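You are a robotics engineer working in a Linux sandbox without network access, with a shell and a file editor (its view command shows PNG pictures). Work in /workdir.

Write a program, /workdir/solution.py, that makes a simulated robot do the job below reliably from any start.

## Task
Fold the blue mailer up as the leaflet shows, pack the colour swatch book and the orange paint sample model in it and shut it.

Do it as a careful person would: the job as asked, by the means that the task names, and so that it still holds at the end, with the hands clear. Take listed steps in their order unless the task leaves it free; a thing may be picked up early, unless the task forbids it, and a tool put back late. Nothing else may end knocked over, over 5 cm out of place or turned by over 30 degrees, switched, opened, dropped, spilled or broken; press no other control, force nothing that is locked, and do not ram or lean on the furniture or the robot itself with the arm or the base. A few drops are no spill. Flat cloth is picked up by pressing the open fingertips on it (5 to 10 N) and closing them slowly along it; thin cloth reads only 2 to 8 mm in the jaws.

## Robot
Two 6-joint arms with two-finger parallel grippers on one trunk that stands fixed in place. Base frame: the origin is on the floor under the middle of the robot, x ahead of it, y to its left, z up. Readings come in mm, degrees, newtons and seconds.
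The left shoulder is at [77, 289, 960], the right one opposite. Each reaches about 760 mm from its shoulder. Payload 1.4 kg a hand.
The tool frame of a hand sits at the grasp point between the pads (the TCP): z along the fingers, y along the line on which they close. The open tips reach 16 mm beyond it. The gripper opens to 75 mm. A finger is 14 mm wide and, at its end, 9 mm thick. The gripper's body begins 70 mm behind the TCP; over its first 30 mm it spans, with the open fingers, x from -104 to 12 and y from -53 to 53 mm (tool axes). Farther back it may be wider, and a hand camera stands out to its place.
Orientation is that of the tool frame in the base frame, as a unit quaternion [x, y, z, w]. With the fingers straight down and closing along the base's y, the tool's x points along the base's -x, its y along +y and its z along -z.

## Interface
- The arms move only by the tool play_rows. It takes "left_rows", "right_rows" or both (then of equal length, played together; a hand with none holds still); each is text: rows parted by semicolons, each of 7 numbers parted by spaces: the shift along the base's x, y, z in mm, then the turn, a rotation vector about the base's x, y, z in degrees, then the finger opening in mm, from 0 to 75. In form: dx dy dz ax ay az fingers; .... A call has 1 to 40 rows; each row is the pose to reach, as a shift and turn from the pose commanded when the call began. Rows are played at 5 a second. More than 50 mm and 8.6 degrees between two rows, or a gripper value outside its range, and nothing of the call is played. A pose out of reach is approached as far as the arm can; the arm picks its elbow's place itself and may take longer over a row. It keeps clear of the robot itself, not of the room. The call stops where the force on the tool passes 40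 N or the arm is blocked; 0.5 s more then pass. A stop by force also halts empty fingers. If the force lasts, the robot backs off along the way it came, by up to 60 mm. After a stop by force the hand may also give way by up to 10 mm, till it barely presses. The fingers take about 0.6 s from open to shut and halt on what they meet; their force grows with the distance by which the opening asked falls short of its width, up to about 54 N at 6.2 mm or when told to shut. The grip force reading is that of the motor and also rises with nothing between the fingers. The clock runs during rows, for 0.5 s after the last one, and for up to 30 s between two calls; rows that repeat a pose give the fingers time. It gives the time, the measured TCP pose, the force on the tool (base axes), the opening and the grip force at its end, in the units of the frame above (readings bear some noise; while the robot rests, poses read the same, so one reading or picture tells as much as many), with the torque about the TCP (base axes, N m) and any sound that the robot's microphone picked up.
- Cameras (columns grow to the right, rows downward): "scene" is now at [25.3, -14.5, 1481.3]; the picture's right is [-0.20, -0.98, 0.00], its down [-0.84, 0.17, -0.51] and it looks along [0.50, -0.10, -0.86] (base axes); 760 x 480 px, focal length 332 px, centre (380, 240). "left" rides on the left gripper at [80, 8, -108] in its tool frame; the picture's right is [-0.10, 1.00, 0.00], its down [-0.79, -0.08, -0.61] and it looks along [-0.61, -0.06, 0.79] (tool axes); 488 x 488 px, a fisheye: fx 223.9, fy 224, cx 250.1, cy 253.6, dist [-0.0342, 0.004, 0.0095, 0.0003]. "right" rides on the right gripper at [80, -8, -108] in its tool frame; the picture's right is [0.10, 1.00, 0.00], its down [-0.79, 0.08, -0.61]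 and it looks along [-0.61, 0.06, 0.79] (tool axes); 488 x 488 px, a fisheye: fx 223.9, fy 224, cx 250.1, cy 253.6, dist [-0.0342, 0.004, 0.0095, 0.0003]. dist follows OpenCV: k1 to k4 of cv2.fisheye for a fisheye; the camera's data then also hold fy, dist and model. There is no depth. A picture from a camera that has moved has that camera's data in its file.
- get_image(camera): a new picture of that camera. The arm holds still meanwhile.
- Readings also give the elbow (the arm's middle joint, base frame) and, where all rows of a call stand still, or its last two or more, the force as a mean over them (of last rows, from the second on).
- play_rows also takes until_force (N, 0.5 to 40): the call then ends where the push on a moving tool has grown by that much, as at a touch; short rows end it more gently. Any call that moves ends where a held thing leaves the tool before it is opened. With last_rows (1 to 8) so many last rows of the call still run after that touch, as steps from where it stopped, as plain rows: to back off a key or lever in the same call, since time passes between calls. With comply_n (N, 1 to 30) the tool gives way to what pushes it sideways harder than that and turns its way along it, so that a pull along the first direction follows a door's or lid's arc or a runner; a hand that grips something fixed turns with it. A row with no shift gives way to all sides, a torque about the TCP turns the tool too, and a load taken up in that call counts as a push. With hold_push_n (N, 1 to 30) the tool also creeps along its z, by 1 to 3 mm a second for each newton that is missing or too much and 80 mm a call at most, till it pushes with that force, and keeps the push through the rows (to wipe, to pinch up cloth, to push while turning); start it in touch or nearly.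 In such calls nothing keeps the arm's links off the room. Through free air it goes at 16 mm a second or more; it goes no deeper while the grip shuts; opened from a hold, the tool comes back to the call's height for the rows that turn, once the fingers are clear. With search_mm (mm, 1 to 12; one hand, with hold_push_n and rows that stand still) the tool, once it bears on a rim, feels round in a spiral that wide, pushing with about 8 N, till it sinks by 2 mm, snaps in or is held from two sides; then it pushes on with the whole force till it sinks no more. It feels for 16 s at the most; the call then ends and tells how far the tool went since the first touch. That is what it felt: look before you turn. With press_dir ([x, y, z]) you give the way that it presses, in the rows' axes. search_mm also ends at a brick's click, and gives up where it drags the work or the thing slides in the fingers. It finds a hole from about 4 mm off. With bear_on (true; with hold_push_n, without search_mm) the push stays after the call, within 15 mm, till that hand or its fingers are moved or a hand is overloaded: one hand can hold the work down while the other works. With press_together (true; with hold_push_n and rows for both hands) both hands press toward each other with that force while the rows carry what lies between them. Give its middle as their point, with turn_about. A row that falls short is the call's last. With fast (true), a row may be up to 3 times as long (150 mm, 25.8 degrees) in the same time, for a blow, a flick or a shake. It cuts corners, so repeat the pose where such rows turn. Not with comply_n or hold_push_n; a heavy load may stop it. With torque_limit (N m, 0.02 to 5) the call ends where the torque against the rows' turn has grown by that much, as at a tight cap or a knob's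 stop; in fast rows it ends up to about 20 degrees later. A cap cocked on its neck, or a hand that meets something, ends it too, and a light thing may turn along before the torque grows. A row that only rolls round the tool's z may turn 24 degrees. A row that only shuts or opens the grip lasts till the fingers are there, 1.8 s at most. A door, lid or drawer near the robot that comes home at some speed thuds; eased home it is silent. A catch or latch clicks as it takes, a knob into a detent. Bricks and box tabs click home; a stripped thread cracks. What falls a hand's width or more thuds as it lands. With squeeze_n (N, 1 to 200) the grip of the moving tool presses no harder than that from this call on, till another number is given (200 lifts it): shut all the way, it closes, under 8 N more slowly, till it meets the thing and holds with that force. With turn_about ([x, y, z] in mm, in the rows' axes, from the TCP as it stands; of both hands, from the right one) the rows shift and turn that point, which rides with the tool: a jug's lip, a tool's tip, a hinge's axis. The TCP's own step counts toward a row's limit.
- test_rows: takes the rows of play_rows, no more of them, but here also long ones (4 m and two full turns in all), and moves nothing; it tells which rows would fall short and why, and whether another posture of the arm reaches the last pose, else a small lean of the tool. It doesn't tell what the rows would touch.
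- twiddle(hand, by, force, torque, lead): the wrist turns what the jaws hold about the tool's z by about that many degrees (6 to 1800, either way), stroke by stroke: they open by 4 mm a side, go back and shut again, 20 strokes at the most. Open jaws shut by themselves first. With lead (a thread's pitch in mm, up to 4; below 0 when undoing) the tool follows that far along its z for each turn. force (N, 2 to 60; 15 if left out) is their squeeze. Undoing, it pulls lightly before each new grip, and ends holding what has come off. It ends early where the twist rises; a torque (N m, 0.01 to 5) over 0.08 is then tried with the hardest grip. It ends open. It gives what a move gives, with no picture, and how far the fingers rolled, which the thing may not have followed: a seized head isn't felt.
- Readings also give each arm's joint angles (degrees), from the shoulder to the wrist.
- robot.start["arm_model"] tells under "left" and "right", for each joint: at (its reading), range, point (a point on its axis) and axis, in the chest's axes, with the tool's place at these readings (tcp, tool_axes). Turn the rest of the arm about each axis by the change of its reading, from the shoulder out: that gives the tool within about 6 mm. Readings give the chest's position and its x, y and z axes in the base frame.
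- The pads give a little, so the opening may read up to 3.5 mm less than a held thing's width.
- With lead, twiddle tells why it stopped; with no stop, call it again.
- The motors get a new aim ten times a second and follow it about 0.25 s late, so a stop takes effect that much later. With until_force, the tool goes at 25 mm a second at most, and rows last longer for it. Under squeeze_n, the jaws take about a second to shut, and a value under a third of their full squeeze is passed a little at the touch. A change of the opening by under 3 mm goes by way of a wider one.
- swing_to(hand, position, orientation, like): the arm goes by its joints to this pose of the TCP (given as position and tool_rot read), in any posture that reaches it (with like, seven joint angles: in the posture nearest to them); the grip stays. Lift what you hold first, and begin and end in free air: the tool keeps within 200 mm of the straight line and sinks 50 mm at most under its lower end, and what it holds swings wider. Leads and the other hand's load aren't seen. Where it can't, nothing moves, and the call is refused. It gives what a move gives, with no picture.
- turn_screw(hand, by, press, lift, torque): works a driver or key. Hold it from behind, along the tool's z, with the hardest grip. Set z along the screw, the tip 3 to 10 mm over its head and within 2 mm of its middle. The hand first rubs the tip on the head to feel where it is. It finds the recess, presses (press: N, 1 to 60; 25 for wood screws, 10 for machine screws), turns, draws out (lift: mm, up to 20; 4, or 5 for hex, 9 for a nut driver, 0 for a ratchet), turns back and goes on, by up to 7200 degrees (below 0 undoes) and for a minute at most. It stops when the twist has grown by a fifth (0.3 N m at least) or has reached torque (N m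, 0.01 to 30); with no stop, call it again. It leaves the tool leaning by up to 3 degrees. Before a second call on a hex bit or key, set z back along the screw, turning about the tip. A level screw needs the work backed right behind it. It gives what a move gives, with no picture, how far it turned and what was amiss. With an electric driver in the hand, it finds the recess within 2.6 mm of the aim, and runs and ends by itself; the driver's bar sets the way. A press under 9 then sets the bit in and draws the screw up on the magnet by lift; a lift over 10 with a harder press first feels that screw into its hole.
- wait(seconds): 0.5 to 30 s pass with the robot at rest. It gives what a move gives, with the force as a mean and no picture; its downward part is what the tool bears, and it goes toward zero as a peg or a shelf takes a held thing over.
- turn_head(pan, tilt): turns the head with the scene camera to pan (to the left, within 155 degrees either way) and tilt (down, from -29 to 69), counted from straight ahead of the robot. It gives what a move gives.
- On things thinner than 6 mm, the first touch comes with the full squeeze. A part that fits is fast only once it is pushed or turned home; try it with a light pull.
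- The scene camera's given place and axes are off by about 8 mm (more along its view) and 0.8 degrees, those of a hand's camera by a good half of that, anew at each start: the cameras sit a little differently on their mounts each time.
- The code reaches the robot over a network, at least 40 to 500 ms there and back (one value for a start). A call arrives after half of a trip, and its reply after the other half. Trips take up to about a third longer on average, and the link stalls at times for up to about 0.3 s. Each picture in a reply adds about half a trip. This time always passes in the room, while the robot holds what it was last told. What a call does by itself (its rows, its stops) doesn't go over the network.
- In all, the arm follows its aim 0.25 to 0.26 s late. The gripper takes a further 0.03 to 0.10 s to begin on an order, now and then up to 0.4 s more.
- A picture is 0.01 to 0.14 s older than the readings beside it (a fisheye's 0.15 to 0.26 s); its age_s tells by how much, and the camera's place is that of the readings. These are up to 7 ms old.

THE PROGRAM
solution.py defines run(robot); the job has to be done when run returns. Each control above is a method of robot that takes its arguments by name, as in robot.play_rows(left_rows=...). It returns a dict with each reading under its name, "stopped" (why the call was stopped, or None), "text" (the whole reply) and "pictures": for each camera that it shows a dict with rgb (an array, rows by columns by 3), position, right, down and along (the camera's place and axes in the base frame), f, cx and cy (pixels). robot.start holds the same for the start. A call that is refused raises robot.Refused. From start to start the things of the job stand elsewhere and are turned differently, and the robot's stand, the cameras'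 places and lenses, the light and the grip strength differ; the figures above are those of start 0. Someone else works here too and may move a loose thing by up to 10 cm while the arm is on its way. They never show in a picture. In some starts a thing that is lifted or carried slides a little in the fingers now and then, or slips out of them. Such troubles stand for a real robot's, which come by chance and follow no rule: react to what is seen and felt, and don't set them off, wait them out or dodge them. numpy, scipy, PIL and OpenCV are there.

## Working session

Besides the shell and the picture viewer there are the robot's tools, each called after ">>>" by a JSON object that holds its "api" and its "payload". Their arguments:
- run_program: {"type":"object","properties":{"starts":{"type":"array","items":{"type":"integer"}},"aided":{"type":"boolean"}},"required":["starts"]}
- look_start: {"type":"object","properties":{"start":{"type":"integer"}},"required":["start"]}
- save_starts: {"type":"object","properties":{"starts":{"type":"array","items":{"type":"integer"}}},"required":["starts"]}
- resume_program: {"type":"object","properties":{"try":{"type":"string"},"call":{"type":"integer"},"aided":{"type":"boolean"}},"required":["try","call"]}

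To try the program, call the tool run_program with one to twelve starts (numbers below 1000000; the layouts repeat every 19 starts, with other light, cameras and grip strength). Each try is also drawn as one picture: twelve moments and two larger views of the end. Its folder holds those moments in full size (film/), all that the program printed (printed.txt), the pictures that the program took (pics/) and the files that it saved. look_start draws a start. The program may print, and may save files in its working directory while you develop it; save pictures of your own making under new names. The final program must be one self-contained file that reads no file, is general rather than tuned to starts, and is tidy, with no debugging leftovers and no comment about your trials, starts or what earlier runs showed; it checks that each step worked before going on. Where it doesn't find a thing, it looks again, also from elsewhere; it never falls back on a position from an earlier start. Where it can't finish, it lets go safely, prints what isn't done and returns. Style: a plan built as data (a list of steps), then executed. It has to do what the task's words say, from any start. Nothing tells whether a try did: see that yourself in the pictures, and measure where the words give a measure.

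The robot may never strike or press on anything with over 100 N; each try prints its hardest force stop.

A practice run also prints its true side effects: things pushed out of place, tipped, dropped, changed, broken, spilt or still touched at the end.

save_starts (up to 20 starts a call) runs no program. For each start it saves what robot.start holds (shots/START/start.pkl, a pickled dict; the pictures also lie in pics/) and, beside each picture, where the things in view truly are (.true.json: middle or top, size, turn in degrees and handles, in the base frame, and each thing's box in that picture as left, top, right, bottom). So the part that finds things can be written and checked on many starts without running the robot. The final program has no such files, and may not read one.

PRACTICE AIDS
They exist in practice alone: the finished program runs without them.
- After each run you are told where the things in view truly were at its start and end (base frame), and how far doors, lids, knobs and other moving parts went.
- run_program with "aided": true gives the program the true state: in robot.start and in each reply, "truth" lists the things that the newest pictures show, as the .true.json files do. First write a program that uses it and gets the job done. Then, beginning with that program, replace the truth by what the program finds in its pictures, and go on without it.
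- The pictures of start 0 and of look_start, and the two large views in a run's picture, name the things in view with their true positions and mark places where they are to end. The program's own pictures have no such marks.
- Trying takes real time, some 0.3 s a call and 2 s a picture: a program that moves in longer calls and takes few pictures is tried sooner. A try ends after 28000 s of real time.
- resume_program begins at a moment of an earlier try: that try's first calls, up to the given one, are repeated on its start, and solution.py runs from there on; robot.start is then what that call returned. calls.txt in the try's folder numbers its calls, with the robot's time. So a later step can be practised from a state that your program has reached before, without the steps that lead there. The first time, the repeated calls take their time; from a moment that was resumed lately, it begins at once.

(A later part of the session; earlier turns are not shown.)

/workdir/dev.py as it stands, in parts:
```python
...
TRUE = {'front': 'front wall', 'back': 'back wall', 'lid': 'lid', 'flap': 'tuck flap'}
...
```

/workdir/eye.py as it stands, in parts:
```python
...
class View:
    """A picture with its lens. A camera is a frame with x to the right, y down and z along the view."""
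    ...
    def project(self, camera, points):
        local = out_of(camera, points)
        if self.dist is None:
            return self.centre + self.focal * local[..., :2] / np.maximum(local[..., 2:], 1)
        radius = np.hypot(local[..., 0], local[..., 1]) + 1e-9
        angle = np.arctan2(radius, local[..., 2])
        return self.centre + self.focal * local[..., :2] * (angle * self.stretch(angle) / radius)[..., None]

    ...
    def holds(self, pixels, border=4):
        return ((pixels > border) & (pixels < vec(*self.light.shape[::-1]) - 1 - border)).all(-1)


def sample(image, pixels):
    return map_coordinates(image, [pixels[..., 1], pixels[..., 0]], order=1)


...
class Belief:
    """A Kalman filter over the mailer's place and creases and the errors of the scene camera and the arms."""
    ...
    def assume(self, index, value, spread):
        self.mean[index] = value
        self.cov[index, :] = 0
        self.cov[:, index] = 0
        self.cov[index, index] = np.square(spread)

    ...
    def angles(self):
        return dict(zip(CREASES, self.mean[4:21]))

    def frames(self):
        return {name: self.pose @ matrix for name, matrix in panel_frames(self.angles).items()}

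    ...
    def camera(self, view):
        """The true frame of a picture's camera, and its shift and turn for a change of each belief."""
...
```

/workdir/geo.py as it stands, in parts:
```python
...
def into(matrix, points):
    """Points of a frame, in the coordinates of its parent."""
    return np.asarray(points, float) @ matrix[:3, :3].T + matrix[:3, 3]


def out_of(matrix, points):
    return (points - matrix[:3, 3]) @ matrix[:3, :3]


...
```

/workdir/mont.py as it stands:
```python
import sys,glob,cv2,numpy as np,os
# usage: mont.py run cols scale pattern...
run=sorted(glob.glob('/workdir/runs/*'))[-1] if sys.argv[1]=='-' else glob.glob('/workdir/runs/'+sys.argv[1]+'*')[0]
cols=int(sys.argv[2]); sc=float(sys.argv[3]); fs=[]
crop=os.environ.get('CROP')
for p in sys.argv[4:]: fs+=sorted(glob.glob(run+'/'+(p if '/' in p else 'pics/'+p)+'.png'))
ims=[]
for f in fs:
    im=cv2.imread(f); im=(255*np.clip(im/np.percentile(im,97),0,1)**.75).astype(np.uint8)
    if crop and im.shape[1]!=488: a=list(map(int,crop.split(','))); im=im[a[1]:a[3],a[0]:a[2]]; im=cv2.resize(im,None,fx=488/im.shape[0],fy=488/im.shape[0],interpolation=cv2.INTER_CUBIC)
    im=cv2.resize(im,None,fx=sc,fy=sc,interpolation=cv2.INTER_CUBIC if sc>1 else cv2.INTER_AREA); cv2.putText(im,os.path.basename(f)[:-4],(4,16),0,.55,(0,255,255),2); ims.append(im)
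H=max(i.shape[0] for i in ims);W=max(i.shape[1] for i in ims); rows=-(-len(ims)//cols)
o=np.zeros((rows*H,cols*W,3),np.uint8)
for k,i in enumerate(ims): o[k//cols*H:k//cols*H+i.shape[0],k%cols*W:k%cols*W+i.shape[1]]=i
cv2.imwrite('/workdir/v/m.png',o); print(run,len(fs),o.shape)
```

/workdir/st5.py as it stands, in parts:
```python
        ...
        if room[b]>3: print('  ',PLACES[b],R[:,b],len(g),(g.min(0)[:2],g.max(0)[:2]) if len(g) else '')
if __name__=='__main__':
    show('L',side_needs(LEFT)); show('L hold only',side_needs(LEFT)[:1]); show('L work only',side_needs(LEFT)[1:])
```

View /workdir/v/m.png

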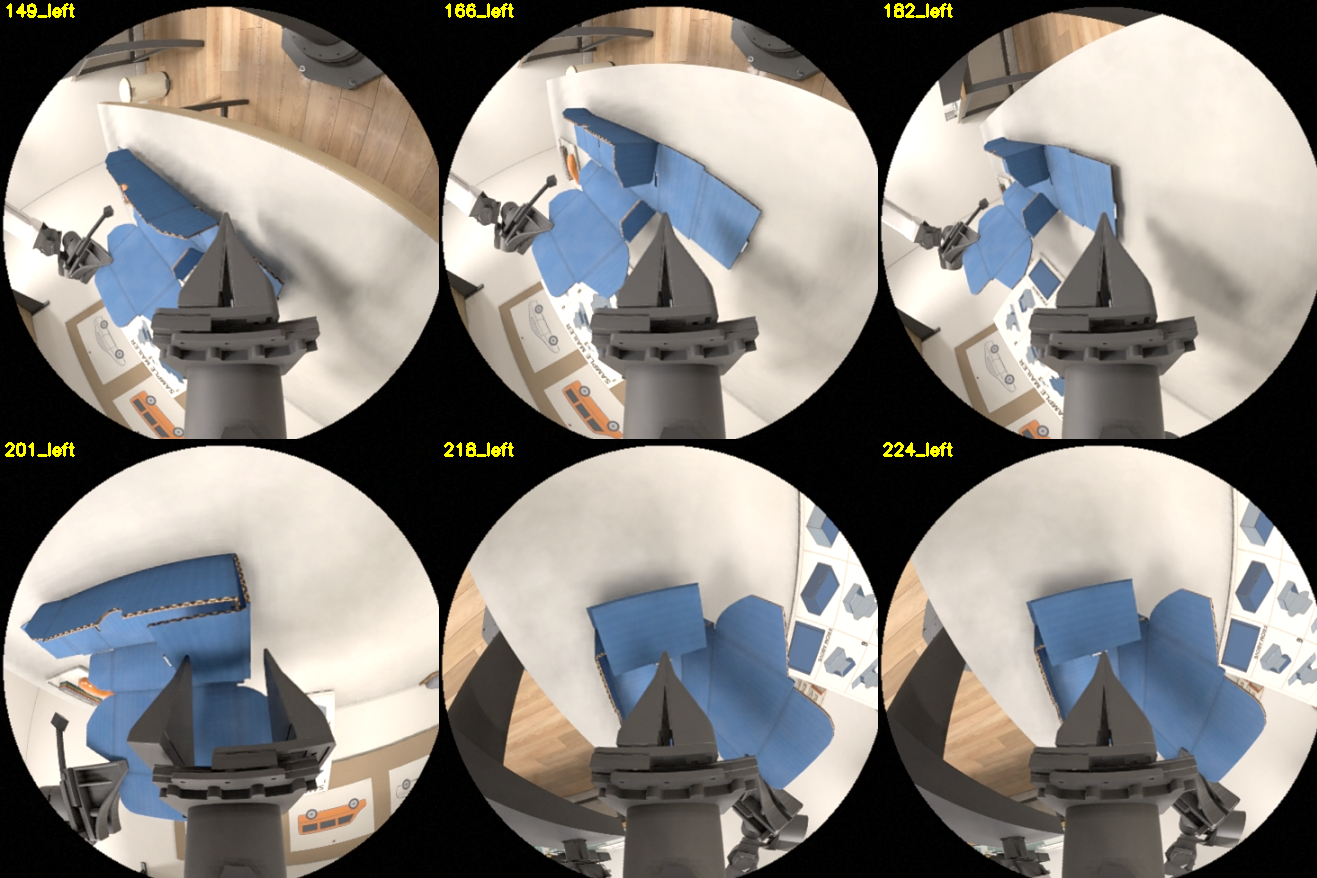

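View /workdir/v/leaf.png

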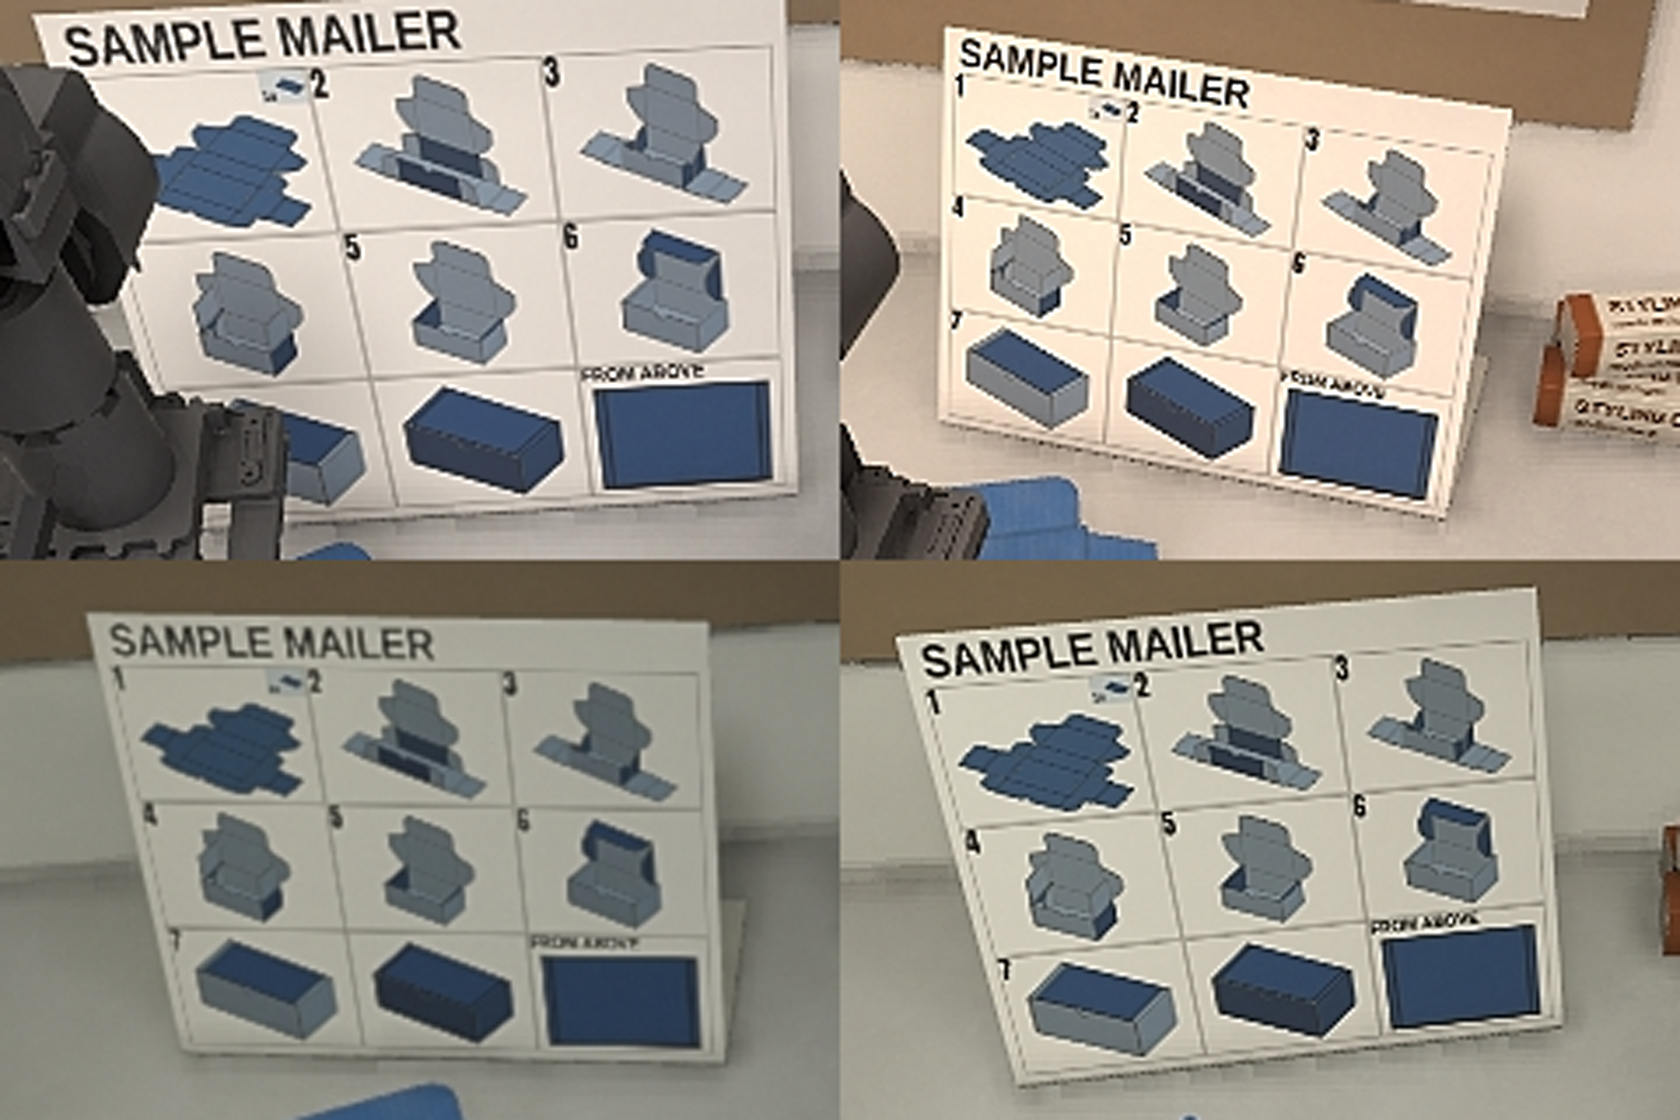

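```bash
cd /workdir; ls runs/020_start4 runs/020_start4/pics | tr '\n' ' '; tail -32 runs/020_start4/log.txt | cut -c1-200; python3 - <<'E'
import pickle,json,re
L=pickle.load(open('runs/020_start4/log.pkl','rb'))
print(type(L),len(L),[type(x) for x in L[0]] if isinstance(L[0],(list,tuple)) else list(L[0]))
E
grep -il click runs/*/calls.txt runs/*/printed.txt runs/*/log.txt; tail -25 runs/020_start4/calls.txt | cut -c1-150
```

```text
runs/020_start4: calls.txt film film.png log.pkl log.txt marks.pkl pics printed.txt solution.py  runs/020_start4/pics: 000_left.json 000_left.png 000_right.json 000_right.png 000_scene.json 000_scene.png 003_right.json 003_right.png 007_left.json 007_left.png 032_scene.json 032_scene.png 034_right.json 034_right.png 040_left.json 040_left.png 063_scene.json 063_scene.png 065_left.json 065_left.png 070_scene.json 070_scene.png 080_scene.json 080_scene.png 090_scene.json 090_scene.png 091_left.json 091_left.png 103_scene.json 103_scene.png 104_left.json 104_left.png 108_scene.json 108_scene.png 109_left.json 109_left.png calib left 210 0.99 new-old [-2.4 -0.4 -0.1] [ 0.1 -0.7  0.5 -0.6  0.3  1.4]
31 at ear l tip -121 -66 30 F 1 -0 1 op 0 box 0 0 -0 y0 t0 | F=90 
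35 ear30 l tip -123 -40 27 F -0 -5 -0 op 0 box 0 0 1 y0 t0 | F=90 lfe=28 
39 ear75 l tip -101 -11 29 F -1 -2 1 op 0 box 0 0 -0 y0 t0 | F=90 lfe=86 
45 ear135 l tip -60 -17 28 F -0 4 0 op 0 box 0 0 -0 y0 t0 | F=90 lfe=149 
49 ear rest l tip -119 -31 114 F 1 -1 -1 op 0 box 0 0 1 y0 t0 | F=90 lfe=89 
 50  box [441.0, 59.0, 742.0] -90.0 0 | FW=90 LBE=1 LFE=89 LLW=1 RFE=-1
MARK ear 50
calib left 171 0.94 new-old [ 1.3 -2.5 -2.9] [ 0.5 -0.8  1.2 -2.1  0.2  1.7]
53 lifted r tip 52 -55 67 F 0 0 -2 op 2 box -1 -4 35 y0 t8 | F=83 lfe=89 
54 under l tip -199 1 42 F -3 3 -1 op 0 box 1 -5 34 y0 t8 | F=83 lfe=89 lo=11 lt=6 li=5 
55 down r tip 53 -55 20 F 2 0 13 op 2 box -1 -1 1 y0 t0 | F=90 lfe=89 lo=18 lt=8 li=7 
 56  box [440.0, 60.0, 742.0] -90.0 0 | FW=90 LBE=1 LFE=89 LIW=7 LLW=1 LOW=18 LWT=8 RFE=-1
60 side60 l tip -144 -0 87 F -1 2 -1 op 0 box 0 0 1 y0 t0 | F=90 lfe=89 lo=52 lt=12 li=7 
64 side90 l tip -93 -1 107 F -0 3 1 op 0 box 0 0 1 y0 t0 | F=90 lfe=89 lo=82 lt=10 li=5 
 65  box [440.0, 60.0, 742.0] -90.0 0 | FW=90 LBE=1 LFE=89 LIW=5 LLW=1 LOW=82 LWT=10 RFE=-1
MARK up 65
69 roll45 l tip -52 1 96 F 1 3 3 op 34 box 0 0 -0 y0 t0 | F=90 lfe=90 lo=90 lt=37 li=14 
73 roll90 l tip -44 0 64 F -1 -1 1 op 47 box 0 0 -0 y0 t0 | F=90 lfe=89 lo=85 lt=83 li=11 
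 75  box [440.0, 60.0, 741.0] -90.0 0 | FW=90 LBE=1 LFE=89 LIW=11 LLW=1 LOW=85 LWT=83 RFE=-1
78 roll125 l tip -48 1 42 F -0 0 2 op 42 box 0 0 -0 y0 t0 | F=90 lfe=89 lo=88 lt=98 li=27 
81 roll155 l tip -63 0 24 F 0 -2 3 op 26 box 0 0 -0 y0 t0 | F=90 lfe=89 lo=90 lt=99 li=60 
   (left the tool, row 0)
   (left the tool, row 0)
85 roll175 l tip -76 -1 20 F 1 -1 2 op 12 box 0 0 1 y0 t0 | F=89 lfe=89 lo=90 lt=70 li=108 
 87  box [441.0, 63.0, 742.0] -90.0 0 | FW=89 LBE=1 LFE=90 LIW=108 LLW=1 LOW=90 LWT=70 RFE=-1
88 squeeze l tip -81 -1 20 F 1 -1 0 op 8 box -0 -1 1 y0 t0 | F=89 lfe=90 lo=90 lt=70 li=110 
MARK sq 88
89 let go l tip -85 -1 95 F -0 -0 -2 op 40 box -0 -1 1 y0 t0 | F=90 lfe=90 lo=90 lt=70 li=109 
90 R open r tip 14 -16 64 F 1 -1 -1 op 41 box -28 21 1 y0 t0 | F=85 lfe=90 lo=90 lt=70 li=109 
 92  box [462.0, 91.0, 742.0] -90.0 0 | FW=85 LBE=1 LFE=90 LIW=109 LLW=1 LOW=90 LWT=70 RFE=-1
MARK one 92
<class 'list'> 92 [<class 'str'>, <class 'dict'>, <class 'dict'>, <class 'dict'>]
68 120.1 s play_rows
69 121.2 s play_rows
70 122.0 s play_rows
71 123.3 s play_rows
72 124.8 s play_rows
73 125.6 s play_rows
74 125.7 s get_image
75 125.9 s get_image
76 126.9 s play_rows
77 128.2 s play_rows
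78 129.5 s play_rows
79 130.4 s play_rows
80 131.7 s play_rows
81 132.6 s play_rows
82 133.9 s play_rows
83 134.8 s play_rows
84 136.2 s play_rows
85 137.1 s play_rows
86 137.2 s get_image
87 137.4 s get_image
88 139.2 s play_rows
89 141.2 s play_rows
90 143.4 s play_rows
91 143.5 s get_image
92 143.7 s get_image
```

```bash
cd /workdir; sed -n '/def sidewall/,/^def /p' xr.py | cut -c1-260; python3 - <<'E'
import pickle,glob,numpy as np
from scipy.spatial.transform import Rotation as R
acc={}
for f in glob.glob('runs/0[23]*/log.pkl'):
    try: L=pickle.load(open(f,'rb'))
    except Exception: continue
    seen=set()
    for e in L:
        r=e[-1]
        if not isinstance(r,dict): continue
        T={t['name'].replace('blue mailer ',''):t for t in r.get('truth') or []}
        for n,t in T.items():
            if 'pivot' in t:
                key=(n,tuple(t['centre']),tuple(t['pivot']))
                if key in seen: continue
                seen.add(key)
                a=np.array(t['axis']);a/=np.linalg.norm(a); d=np.array(t['centre'])-t['pivot']; al=d@a
                acc.setdefault(n,[]).append((np.linalg.norm(d-al*a),al))
        for s in ('left','right'):
            for p,q in (('outer wall','wall top'),('wall top','inner wall')):
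                if f'{s} {p}' in T and f'{s} {q}' in T:
                    key=(p,q,tuple(T[f'{s} {p}']['pivot']),tuple(T[f'{s} {q}']['pivot']))
                    if key in seen: continue
                    seen.add(key); a=np.array(T[f'{s} {p}']['axis']);a/=np.linalg.norm(a);d=np.array(T[f'{s} {q}']['pivot'])-T[f'{s} {p}']['pivot']; al=d@a
                    acc.setdefault(p+'>'+q,[]).append((np.linalg.norm(d-al*a),al))
for n,v in acc.items(): v=np.array(v); print(n,len(v),np.round(v.mean(0),2),np.round(v.std(0),2))
E
```

```text
def sidewall(b,h,s,lift,down):
    S,Q,O=sideways(s); b.upd()
    b.go(h,[S(-225,70,35,k=0),S(-235,30,48,k=0)]); b.calib(h); lift()
    b.go(h,[S(-235,10,48,k=0),S(-196,10,48,k=0),S(-196,45,48,k=0)]); b.st('under',h); down()
    for lo,hi in ((25,60),(60,90)): b.follow(h,[Q(a) for a in steps(lo,hi,10)],tag='side%d'%hi)
    for lo,hi in ((0,90),(90,135),(135,160),(160,178)): b.follow(h,[O(a) for a in steps(lo,hi,13)],tag='roll%d'%hi)
    b.go(h,[S(-85,19,0,g) for g in (8,0,0,0)]); b.st('squeeze',h)
    return S
left inner wall 920 [2.971e+01 2.000e-02] [0.44 0.42]
left wall top 1164 [3.59 0.01] [0.45 0.41]
left outer wall 1212 [3.072e+01 1.000e-02] [0.45 0.44]
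left back ear 1397 [22.58 -2.18] [0.44 0.41]
left front ear 1090 [22.58  2.24] [0.44 0.44]
left lid wing 720 [22.27  1.67] [0.38 0.44]
back wall 1368 [30.64 -0.  ] [0.44 0.43]
front wall 1168 [3.036e+01 2.000e-02] [0.5  0.41]
lid 742 [4.997e+01 1.000e-02] [0.42 0.44]
outer wall>wall top 2227 [ 6.098e+01 -1.000e-02] [0.42 0.44]
wall top>inner wall 1716 [6.81 0.  ] [0.44 0.42]
right front ear 1243 [22.63 -2.29] [0.44 0.41]
right wall top 1054 [3.56 0.  ] [0.45 0.4 ]
right inner wall 853 [2.972e+01 1.000e-02] [0.42 0.42]
right outer wall 1131 [30.7 -0. ] [0.44 0.42]
right back ear 1442 [22.58  2.17] [0.43 0.4 ]
right lid wing 984 [22.35 -1.7 ] [0.41 0.45]
tuck flap 553 [ 2.701e+01 -2.000e-02] [0.42 0.39]
```

```bash
cd /workdir; python3 - <<'E'
import pickle,json,re,glob,collections
L=pickle.load(open('runs/020_start4/log.pkl','rb'))
for i in range(78,90):
    c,k,r,x=L[i]
    T={t['name'].replace('blue mailer ',''):t for t in r.get('truth') or []}
    print(i+1,c,[(n[5:],T[n]['now']) for n in ('left outer wall','left wall top','left inner wall','left front ear') if n in T], r.get('left_opening'), r.get('left_finger_force'), r.get('left_force'), r.get('stopped'))
print(L[87][2].get('text','')[:900])
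keys=collections.Counter()
for f in glob.glob('runs/0*/log.pkl'):
    try: L=pickle.load(open(f,'rb'))
    except Exception: continue
    for e in L:
        for r in e[2:3]:
            if isinstance(r,dict): keys.update(re.sub('left|right','H',k) for k in r)
print(keys)
E
python3 mont.py 020_start4 2 1.6 104_left 109_left
```

```text
79 play_rows [('outer wall', 88.6), ('wall top', 98.5), ('inner wall', 39.5)] 36.6 0.3 [-2.0, -0.5, 2.4] None
80 play_rows [('outer wall', 89.1), ('wall top', 98.2), ('inner wall', 48.8)] 34.5 0.2 [1.1, -1.2, 2.2] None
81 play_rows [('outer wall', 89.6), ('wall top', 99.0), ('inner wall', 60.5)] 25.7 0.1 [-2.0, -0.4, 2.6] None
82 play_rows [('outer wall', 88.9), ('wall top', 74.9), ('inner wall', 91.5)] 19.2 0.8 [0.3, -0.7, -0.6] stopped in row 1 (left hand): the held thing left the tool; the commanded pose is now the measured one
83 play_rows [('outer wall', 89.1), ('wall top', 78.4), ('inner wall', 91.2)] 19.2 1.1 [2.2, -3.2, 1.5] None
84 play_rows [('outer wall', 89.8), ('wall top', 69.8), ('inner wall', 108.9)] 11.7 0.0 [-0.6, -1.6, 0.3] stopped in row 1 (left hand): the held thing left the tool; the commanded pose is now the measured one
85 play_rows [('outer wall', 89.8), ('wall top', 70.2), ('inner wall', 108.4)] 12.0 1.1 [-0.8, -1.0, 2.3] None
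86 get_image [('outer wall', 89.8), ('wall top', 70.2), ('inner wall', 108.4)] None None None None
87 get_image [('outer wall', 89.8), ('wall top', 70.2), ('inner wall', 108.4), ('front ear', 89.5)] None None None None
88 play_rows [('outer wall', 90.0), ('wall top', 70.3), ('inner wall', 109.9), ('front ear', 89.5)] 8.3 58.0 [-1.4, -1.0, 0.4] None
89 play_rows [('outer wall', 89.8), ('wall top', 69.7), ('inner wall', 109.0), ('front ear', 89.5)] 40.2 0.0 [-0.5, 0.1, -1.6] None
90 play_rows [('outer wall', 89.8), ('wall top', 69.7), ('inner wall', 108.8), ('front ear', 89.5)] 40.2 0.0 [-0.3, -0.5, 0.4] None
t: 139.2
left_position: [437.6, 149.6, 777.3]
left_tool_rot: [0.009, 1.0, -0.002, -0.014]
left_force: [-1.4, -1.0, 0.4]
left_mean force: [-0.81, -1.11, 0.42]
left_torque: [0.19, 0.09, 0.05]
left_opening: 8.3
left_finger_force: 58.0
left_joint angles: [19.5, 51.4, 0.0, 77.9, 52.2, 89.3, 18.5]
left_elbow: [273.4, 225.6, 1127.1]
right_position: [384.9, 11.2, 787.1]
right_tool_rot: [-0.669, 0.691, 0.188, 0.198]
right_force: [-0.4, 0.5, -0.6]
right_mean force: [-0.08, 0.94, -0.19]
right_torque: [-0.21, -0.03, 0.02]
right_opening: 2.3
right_finger_force: 58.4
right_joint angles: [39.0, 38.0, 0.0, 101.6, 18.2, 66.7, -44.5]
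right_elbow: [203.3, -185.3, 1166.9]
left joints allow a turn about the tool's z of: [140.0, -100.0]
chest position: [0.1, 0.2, 960.1]
chest axes: [[1.0, 0.0, 0.0], [0.0, 1.0, 0.0], [0.0, 0.0, 1.0]]
head pan, tilt: [-5.3, 58.1]
stops so far: 1, the hardest at 40 N
Counter({'H_position': 7608, 'H_tool_rot': 7608, 'H_force': 7608, 'H_torque': 7608, 'H_opening': 7608, 'H_finger_force': 7608, 'H_joint angles': 7608, 'H_elbow': 7608, 'stopped': 4681, 'text': 4681, 'truth': 4681, 't': 3804, 'chest position': 3804, 'chest axes': 3804, 'head pan, tilt': 3804, "H joints allow a turn about the tool's z of": 3683, 'pictures': 1302, 'H_mean force': 1194, 'stops so far': 1069, 'taken': 877, 'H hand out of reach, approached as far as the arm can': 82, 'stopped in row 1 (H hand)': 26, 'stopped in row 10 (H hand)': 7, 'stopped in row 2 (H hand)': 5, 'stopped in row 19 (H hand)': 3, 'the H forearm leant on something, up to 5 N': 3, 'stopped in row 5 (H hand)': 2, 'stopped in row 4 (H hand)': 1, 'the H forearm leant on something, up to 6 N': 1, 'stopped in row 3 (H hand)': 1, 'stopped in row 15 (H hand)': 1, 'stopped in row 14 (H hand)': 1, 'stopped in row 11 (H hand)': 1, 'stopped in row 6 (H hand)': 1, 'stopped in row 8 (H hand)': 1})
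/workdir/runs/020_start4 2 (781, 1562, 3)
```

View /workdir/v/m.png

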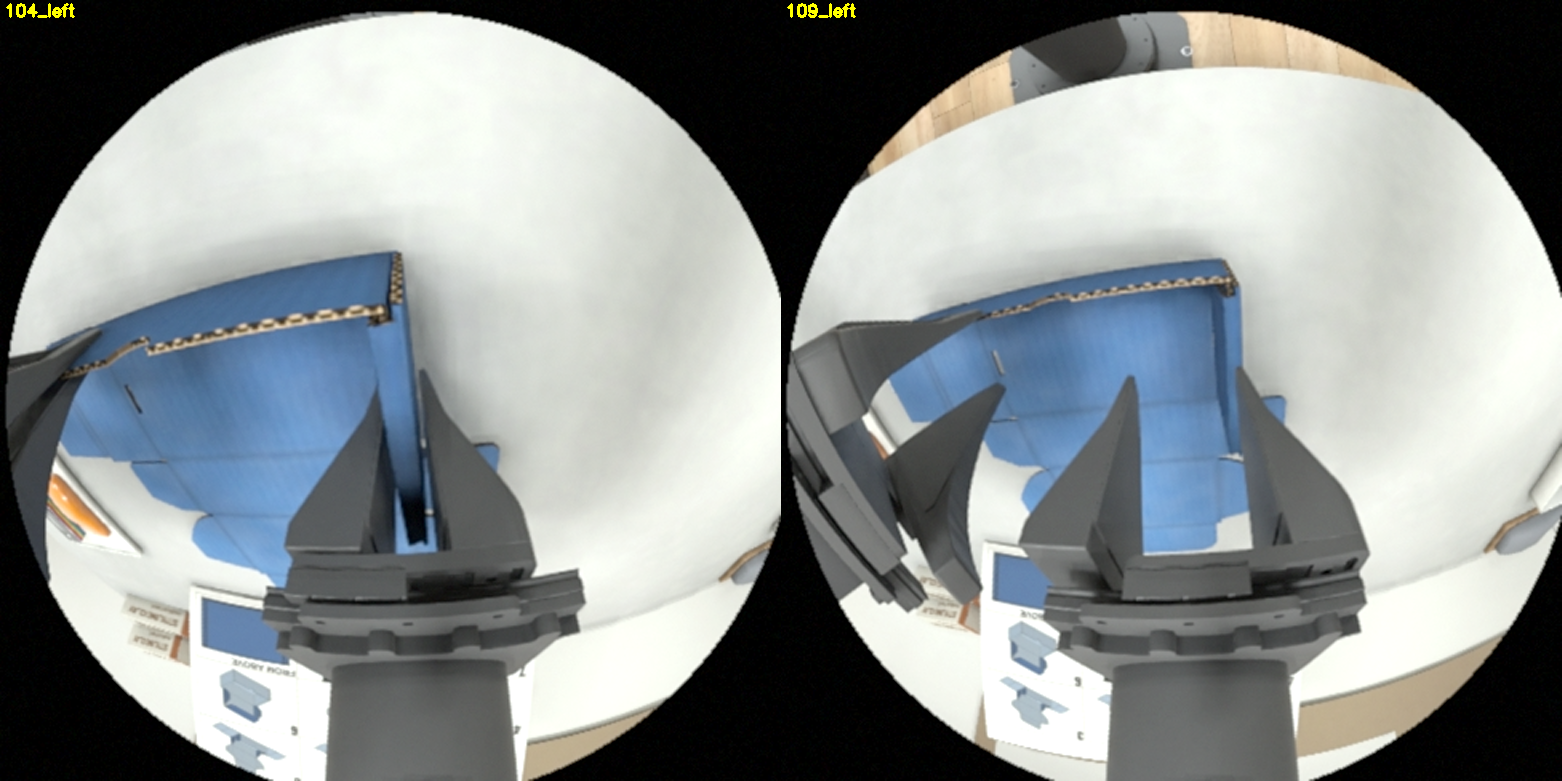

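```bash
cd /workdir; cat > rect.py <<'E'
import pickle,sys,glob
from dev import *
def load(run): return pickle.load(open(f'runs/{run}/looks.pkl','rb'))
def belief(l):
    b=Belief(TABLE); b.mean,b.cov,b.mount,b.nominal=l['mean'].copy(),l['cov'].copy(),l['mount'],l['nominal']
    m=l['truth']['blue mailer']; b.assume(Belief.PLACE,vec(*m['centre'][:2],m['yaw']),vec(.4,.4,.35))
    for k,v in TRUE.items():
        if v in l['truth']: b.assume(Belief.CREASE[k],l['truth'][v]['now'],.3)
    return b
if __name__=='__main__':
    out=[]
    for run in ('030_start61','030_start19','030_start24','030_start29','029_start24'):
        for l in load(run)[:6]:
            if l['cam']=='scene': continue
            b=belief(l); v=View(l['cam'],l['pic']); sh=b.fit(v); cam=b.camera(v)[0]
            for s in (-1,1):
                xs,ys=np.meshgrid(np.arange(70,100,.125),np.arange(-15,15,.25))
                P=into(b.pose,np.stack([s*xs,ys,0*xs+1.25],-1)); d=np.linalg.norm(P[60,90]-cam[:3,3]); px=v.project(cam,P)
                if d<260 and sh>.8 and v.holds(px).all():
                    im=np.stack([sample(v.rgb[...,c],px) for c in (2,1,0)],-1); 
                    if (im[...,0]-im[...,2]).mean()<.1: continue
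                    im=(np.clip(im,0,1)**.7*255).astype(np.uint8).copy()
                    for x in (80,85,88.3): cv2.line(im,(int((x-70)*8),0),(int((x-70)*8),12),(0,0,255),1)
                    e=out_of(b.pose,cam[:3,3]); cv2.putText(im,'%d %d %d'%(e[0]*s,e[1],e[2]),(2,115),0,.4,(0,255,255)); out.append(im)
    out=out[:16]; out+= [0*out[0]]*(-len(out)%4); cv2.imwrite('v/m.png',np.vstack([np.hstack(out[i:i+4]) for i in range(0,len(out),4)])); print(len(out))
E
python3 rect.py
```

```text
16
```

View /workdir/v/m.png

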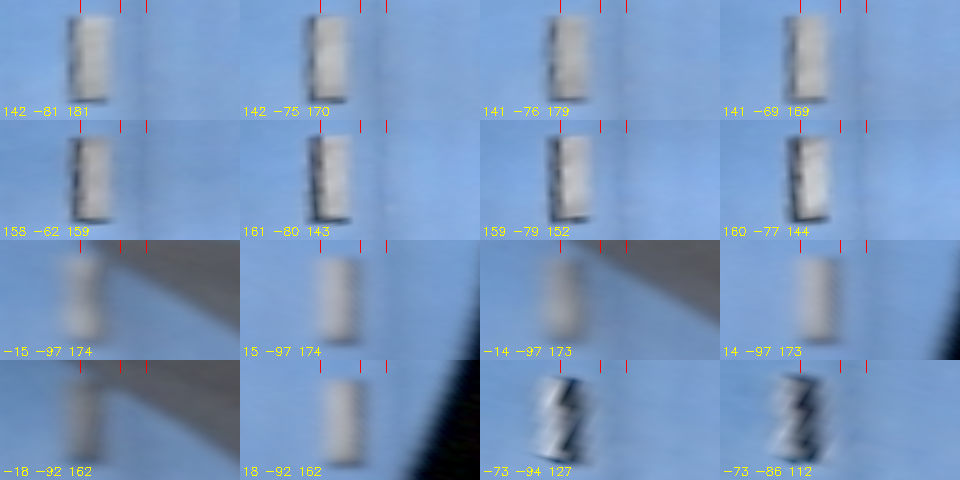

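```bash
cd /workdir; cat > rect2.py <<'E'
from rect import *
def stack(x0,x1,y0,y1,names,k=6):
    acc=[];w=[]
    for run in sorted(glob.glob('runs/02[6-9]*')+glob.glob('runs/030*')):
        for l in load(run[5:])[:7]:
            if l['cam']=='scene': continue
            b=belief(l)
            if abs(b.angles['back'])>2 or l['truth']['blue mailer']['tilt']: continue
            key=(run,l['n'])
            if key not in C: v=View(l['cam'],l['pic']); C[key]=(v,b,b.fit(v))
            v,b,sh=C[key]; cam=b.camera(v)[0]
            for s in (-1,1):
                xs,ys=np.meshgrid(np.arange(x0,x1,1/k),np.arange(y0,y1,1/k))
                P=into(b.pose,np.stack([s*xs,ys,0*xs+1.25],-1)); c=P[P.shape[0]//2,P.shape[1]//2]; d=np.linalg.norm(c-cam[:3,3]); 
                if d<330 and sh>.8 and (cam[2,3]-c[2])/d>.55:
                    px=v.project(cam,P)
                    if not v.holds(px).all(): continue
                    im=np.stack([sample(v.rgb[...,c],px) for c in (2,1,0)],-1); acc.append(im)
    im=(np.clip(np.median(acc,0),0,1)**.7*255).astype(np.uint8).copy(); print(len(acc))
    for n in names: cv2.polylines(im,[((abs(PANELS[n].outline*(1,0))+PANELS[n].outline*(0,1)-(x0,y0))*k).astype(np.int32)],True,(0,0,255),1)
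    return im
C={}
a=stack(140,230,-55,55,['right inner','right top']); b=stack(70,140,40,150,['right back ear','right outer','back'])
cv2.imwrite('v/m.png',np.hstack([a,b]))
E
python3 rect2.py
```

```text
44
63
```

View /workdir/v/m.png

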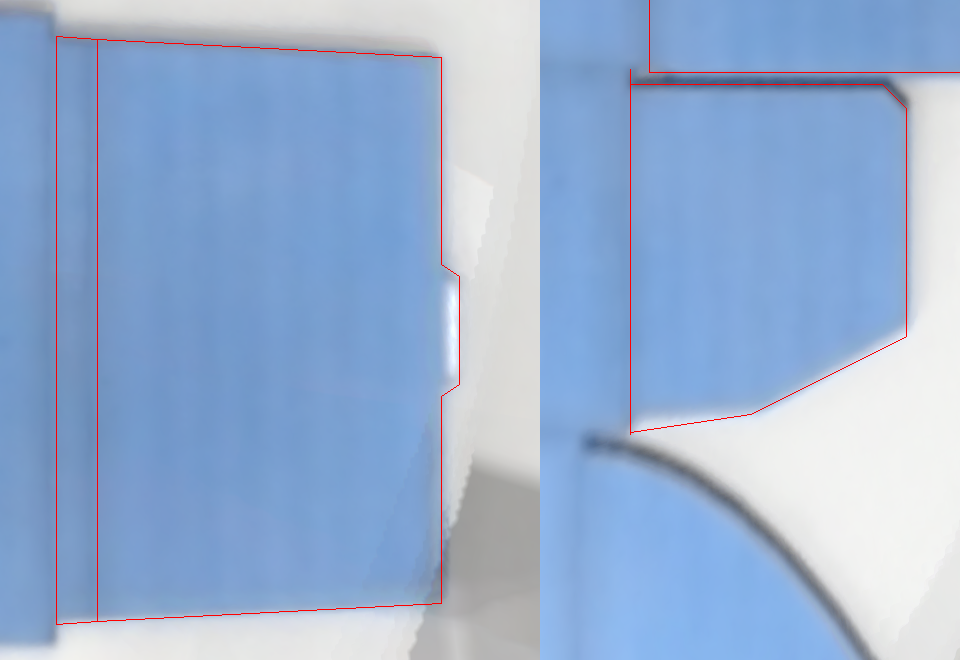

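```bash
cd /workdir; cat > rect3.py <<'E'
from rect import *
out=[]
for run in sorted(glob.glob('runs/02[7-9]*')+glob.glob('runs/030*')):
    for l in load(run[5:]):
        if l['cam']=='scene': continue
        b=belief(l); v=View(l['cam'],l['pic']); cam=b.camera(v)[0]; F=b.frames()
        for side in HANDS:
            M=F[side+' inner']; c=into(M,vec(-215*SIGN[side],0,0)); d=np.linalg.norm(c-cam[:3,3]); n=(cam[:3,3]-c)@M[:3,2]/d
            if d<175 and abs(n)>.6: out.append((d,run,l,side,n))
out.sort(key=lambda o:o[0]); ims=[]
for d,run,l,side,n in out[:24]:
    b=belief(l); v=View(l['cam'],l['pic']); b.fit(v); cam=b.camera(v)[0]; M=b.frames()[side+' inner']
    xs,ys=np.meshgrid(np.arange(200,230,.125),np.arange(-18,18,.2))
    px=v.project(cam,into(M,np.stack([-SIGN[side]*xs,ys,0*xs+1.25*np.sign(n)],-1)))
    im=np.stack([sample(v.rgb[...,c],px) for c in (2,1,0)],-1); im=(np.clip(im/1.15,0,1)**.7*255).astype(np.uint8).copy()
    for x in (210,215,220): cv2.line(im,((x-200)*8,0),((x-200)*8,12),(0,0,255),1)
    cv2.putText(im,'%s %d d%d n%.1f o%d'%(run[5:8],l['n'],d,n,b.angles[side+' outer']),(2,172),0,.4,(0,255,255)); ims.append(im)
ims+=[0*ims[0]]*(-len(ims)%6); cv2.imwrite('v/m.png',np.vstack([np.hstack(ims[i:i+6]) for i in range(0,len(ims),6)])); print(len(out))
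E
python3 rect3.py
```

```text
62
```

View /workdir/v/m.png

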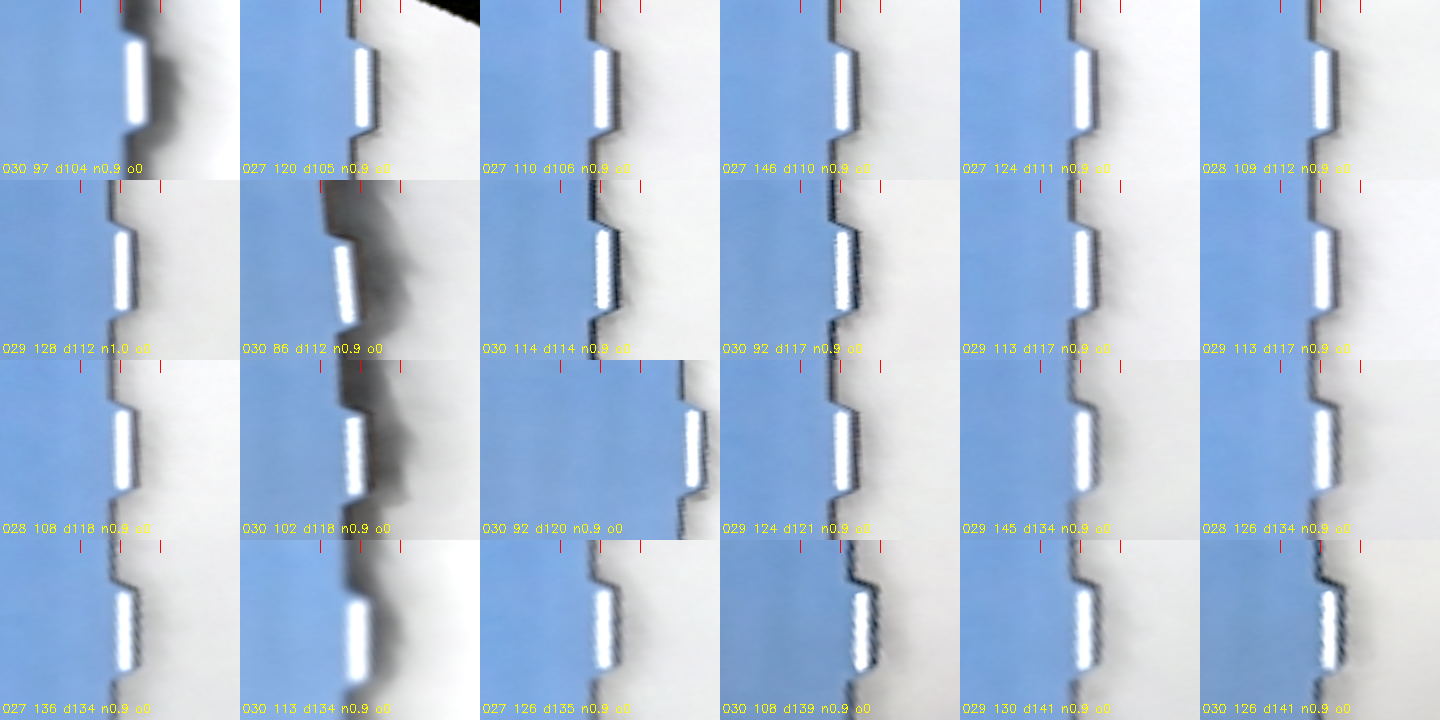

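```bash
cd /workdir; for r in 028 029 030; do grep -H -E "over|== set back|== front" runs/${r}_*/log.txt | cut -c6-170; done; python3 - <<'E'
import pickle,glob,numpy as np
v=[]
for f in glob.glob('runs/0[23]*/log.pkl'):
    L=pickle.load(open(f,'rb')); seen=set()
    for e in L:
        r=e[2]
        T={t['name'].replace('blue mailer ',''):t for t in r.get('truth') or []}
        if all(n in T for n in ('blue mailer','left outer wall','right outer wall','front wall','back wall')) and T['blue mailer']['tilt']>1:
            P={n:np.array(T[n]['pivot']) for n in ('left outer wall','right outer wall','front wall','back wall')}; c=np.array(T['blue mailer']['centre'])
            key=tuple(c)
            if key in seen: continue
            seen.add(key); ex=P['right outer wall']-P['left outer wall']; ey=P['back wall']-P['front wall']; n=np.cross(ex,ey); n/=np.linalg.norm(n)
            v.append([np.linalg.norm(ex)/2,np.linalg.norm(ey)/2]+[(p-c)@n for p in P.values()])
print(len(v),np.round(np.mean(v,0),2))
E
```

```text
028_start19/log.txt:41 over l[-49 -18 27] F[-2 -1 3] op2 err[13 -14 y-1] z7 t7 | F=139 B=7 lfe=-6 rfe=-6
028_start19/log.txt:43 == front err[2 -8 y-1] | F=81 B=-0 lfe=-1 rfe=-1
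028_start37/log.txt:30 over l[-54 -17 25] F[-2 -0 3] op3 err[8 -14 y1] z4 t4 | F=140 B=4 lfe=-7 rfe=-7
028_start37/log.txt:32 == front err[1 -9 y-0] z5 t2 | F=81 B=-0 lfe=-1 rfe=-1
028_start37/log.txt:71 back over r[35 -79 85] F[1 -0 4] op2 err[-4 -8 y1] | B=139 lid=15 rbe=-7
028_start37/log.txt:75 == set back err[-0 -0 y-0] | B=81 lid=5 rbe=-1
028_start61/log.txt:30 over l[-56 -18 30] F[-2 -0 4] op3 err[0 2 y-0] z3 t3 | F=142 B=3 lfe=-11 rfe=-11
028_start61/log.txt:32 == front err[0 -1 y-0] | F=80 B=0 lfe=-1 rfe=-1
028_start61/log.txt:70 back over r[30 -78 84] F[0 -1 3] op2 err[-8 6 y2] | B=138 lid=16 rbe=-5
028_start61/log.txt:74 == set back err[-0 -0 y0] | B=80 lid=5 rbe=-1
029_start19/log.txt:41 over l[-52 -14 15] F[-1 -1 5] op2 err[9 -7 y-2] z3 t3 | F=144 B=3 lfe=-18 rfe=-18
029_start19/log.txt:43 == front err[-4 -5 y-1] | F=80 B=-0 lfe=-6 rfe=-6
029_start19/log.txt:80 back over r[31 -72 91] F[0 -2 8] op2 err[-3 -5 y2] | B=140 lid=4 rbe=-8
029_start19/log.txt:85 == set back err[-0 -0 y-0] | B=81 lid=1 rbe=-1
029_start24/log.txt:50 over l[-56 -9 26] F[2 0 8] op3 err[-3 -5 y0] | F=146 lfe=-21 rfe=-21
029_start24/log.txt:52 == front err[-4 -7 y0] | F=81 lfe=-8 rfe=-8
029_start24/log.txt:89 back over r[38 -66 98] F[2 -2 11] op2 err[-2 -4 y2] | B=141 lid=-3 fl=-3 rbe=-10
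029_start24/log.txt:94 == set back err[-0 0 y0] | B=82 lid=1 fl=-0 rbe=-1
029_start29/log.txt:50 over l[-57 -7 27] F[0 -0 8] op2 err[0 3 y1] | F=147 lfe=-24 rfe=-24
029_start29/log.txt:52 == front err[-2 -2 y-0] | F=80 B=-0 lfe=-10 rfe=-10
029_start29/log.txt:89 back over r[36 -74 88] F[1 -2 11] op3 err[-1 -14 y1] | B=144 fl=-3 rbe=-17
029_start29/log.txt:94 == set back err[0 -0 y-0] | B=84 fl=-0 lbe=-5 rbe=-5
029_start61/log.txt:41 over l[-56 -15 23] F[-1 0 8] op2 err[0 2 y1] | F=148 lfe=-26 rfe=-26
029_start61/log.txt:43 == front err[1 -4 y-0] z3 t1 | F=81 lfe=-12 rfe=-12
029_start61/log.txt:80 back over r[25 -65 107] F[1 -3 10] op2 err[-8 8 y2] | B=139 fl=-4 rbe=-7
029_start61/log.txt:85 == set back err[0 0 y0] | B=81 lid=4 fl=-0 rbe=-1
030_start19/log.txt:40 over l[-54 -14 18] F[-1 -0 5] op2 err[7 -8 y2] z3 t2 | F=144 lfe=-18 rfe=-18
030_start19/log.txt:42 == front err[0 -12 y-0] z6 t3 | F=82 lfe=-6 lo=3 rfe=-6
030_start19/log.txt:80 back over r[51 -74 85] F[0 -1 5] op2 err[-4 -1 y2] | B=140 lid=10 rbe=-7
030_start19/log.txt:82 == set back err[-4 0 y1] | B=80 lid=1 rbe=-1
030_start24/log.txt:24 == front err[-0 0 y-0] | 
030_start24/log.txt:46 over l[-56 -13 26] F[0 1 7] op2 err[-5 -7 y0] | F=147 lfe=-24 rfe=-24
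030_start24/log.txt:48 == front err[-1 -7 y-1] | F=82 lfe=-10 rfe=-10
030_start24/log.txt:85 back over r[34 -72 86] F[2 1 5] op2 err[-4 3 y1] | B=140 lid=11 rbe=-8
030_start24/log.txt:87 == set back err[-6 6 y-0] z2 t1 | B=81 lid=1 rbe=-1
030_start29/log.txt:41 over l[-56 -17 23] F[2 -2 6] op3 err[0 -1 y1] z1 t1 | F=147 lfe=-24 rfe=-24
030_start29/log.txt:43 == front err[3 -3 y-1] | F=80 lfe=-10 rfe=-10
030_start29/log.txt:80 back over r[35 -76 89] F[1 -0 6] op2 err[-1 -15 y1] | B=140 lid=10 rbe=-8
030_start29/log.txt:82 == set back err[-2 -7 y0] | B=80 lid=1 rbe=-1
030_start61/log.txt:41 over l[-54 -14 22] F[-0 1 7] op2 err[0 5 y1] | F=147 lfe=-25 rfe=-25
030_start61/log.txt:43 == front err[0 -3 y-0] z1 t1 | F=81 lfe=-11 rfe=-11
030_start61/log.txt:80 back over r[49 -77 87] F[0 -0 5] op2 err[-11 4 y2] z1 t1 | B=140 lid=10 rbe=-7
030_start61/log.txt:82 == set back err[-11 7 y0] z2 t1 | B=81 lid=1 rbe=-1
188 [ 8.832e+01  5.146e+01 -2.000e-02 -2.000e-02 -4.000e-02 -4.000e-02]
```

```bash
cd /workdir; for s in 19 29; do grep -E "==" runs/030_start$s/log.txt | cut -c1-100; done; sed -n '120,134p' runs/030_start19/calls.txt | tr '\n' ';'; python3 - <<'E'
import pickle
L=pickle.load(open('runs/030_start19/log.pkl','rb'))
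print([(i+1,L[i][0][:4],L[i][2].get('t')) for i in range(119,134)])
E
cat runs/030_start19/printed.txt | head
```

```text
42 == front err[0 -12 y-0] z6 t3 | F=82 lfe=-6 lo=3 rfe=-6
72 == back err[0 -0 y0] | B=49 lid=1
82 == set back err[-4 0 y1] | B=80 lid=1 rbe=-1
109 == left back ear err[1 0 y1] | lbe=84
129 == left front ear err[0 -0 y1] | lfe=82
141 == square err[-2 -2 y1] | B=81
43 == front err[3 -3 y-1] | F=80 lfe=-10 rfe=-10
72 == back err[0 0 y0] | B=52 lid=1
82 == set back err[-2 -7 y0] | B=80 lid=1 rbe=-1
109 == left back ear err[0 0 y0] | F=88 B=75 lbe=71
127 == left back ear err[0 0 y-0] | lbe=84
147 == left front ear err[-0 -0 y-0] | lfe=83
159 == square err[0 -2 y1] | B=81
120 265.3 s play_rows;121 266.2 s play_rows;122 267.1 s play_rows;123 268.0 s play_rows;124 275.7 s wait;125 276.9 s play_rows;126 278.0 s play_rows;127 279.9 s play_rows;128 280.1 s get_image;129 280.8 s get_image;130 286.1 s play_rows;131 288.3 s play_rows;132 289.6 s play_rows;133 293.0 s play_rows;134 294.2 s play_rows;[(120, 'play', 265.3), (121, 'play', 266.2), (122, 'play', 267.1), (123, 'play', 268.0), (124, 'wait', 275.7), (125, 'play', 276.9), (126, 'play', 278.0), (127, 'play', 279.9), (128, 'get_', None), (129, 'get_', None), (130, 'play', 286.1), (131, 'play', 288.3), (132, 'play', 289.6), (133, 'play', 293.0), (134, 'play', 294.2)]
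```

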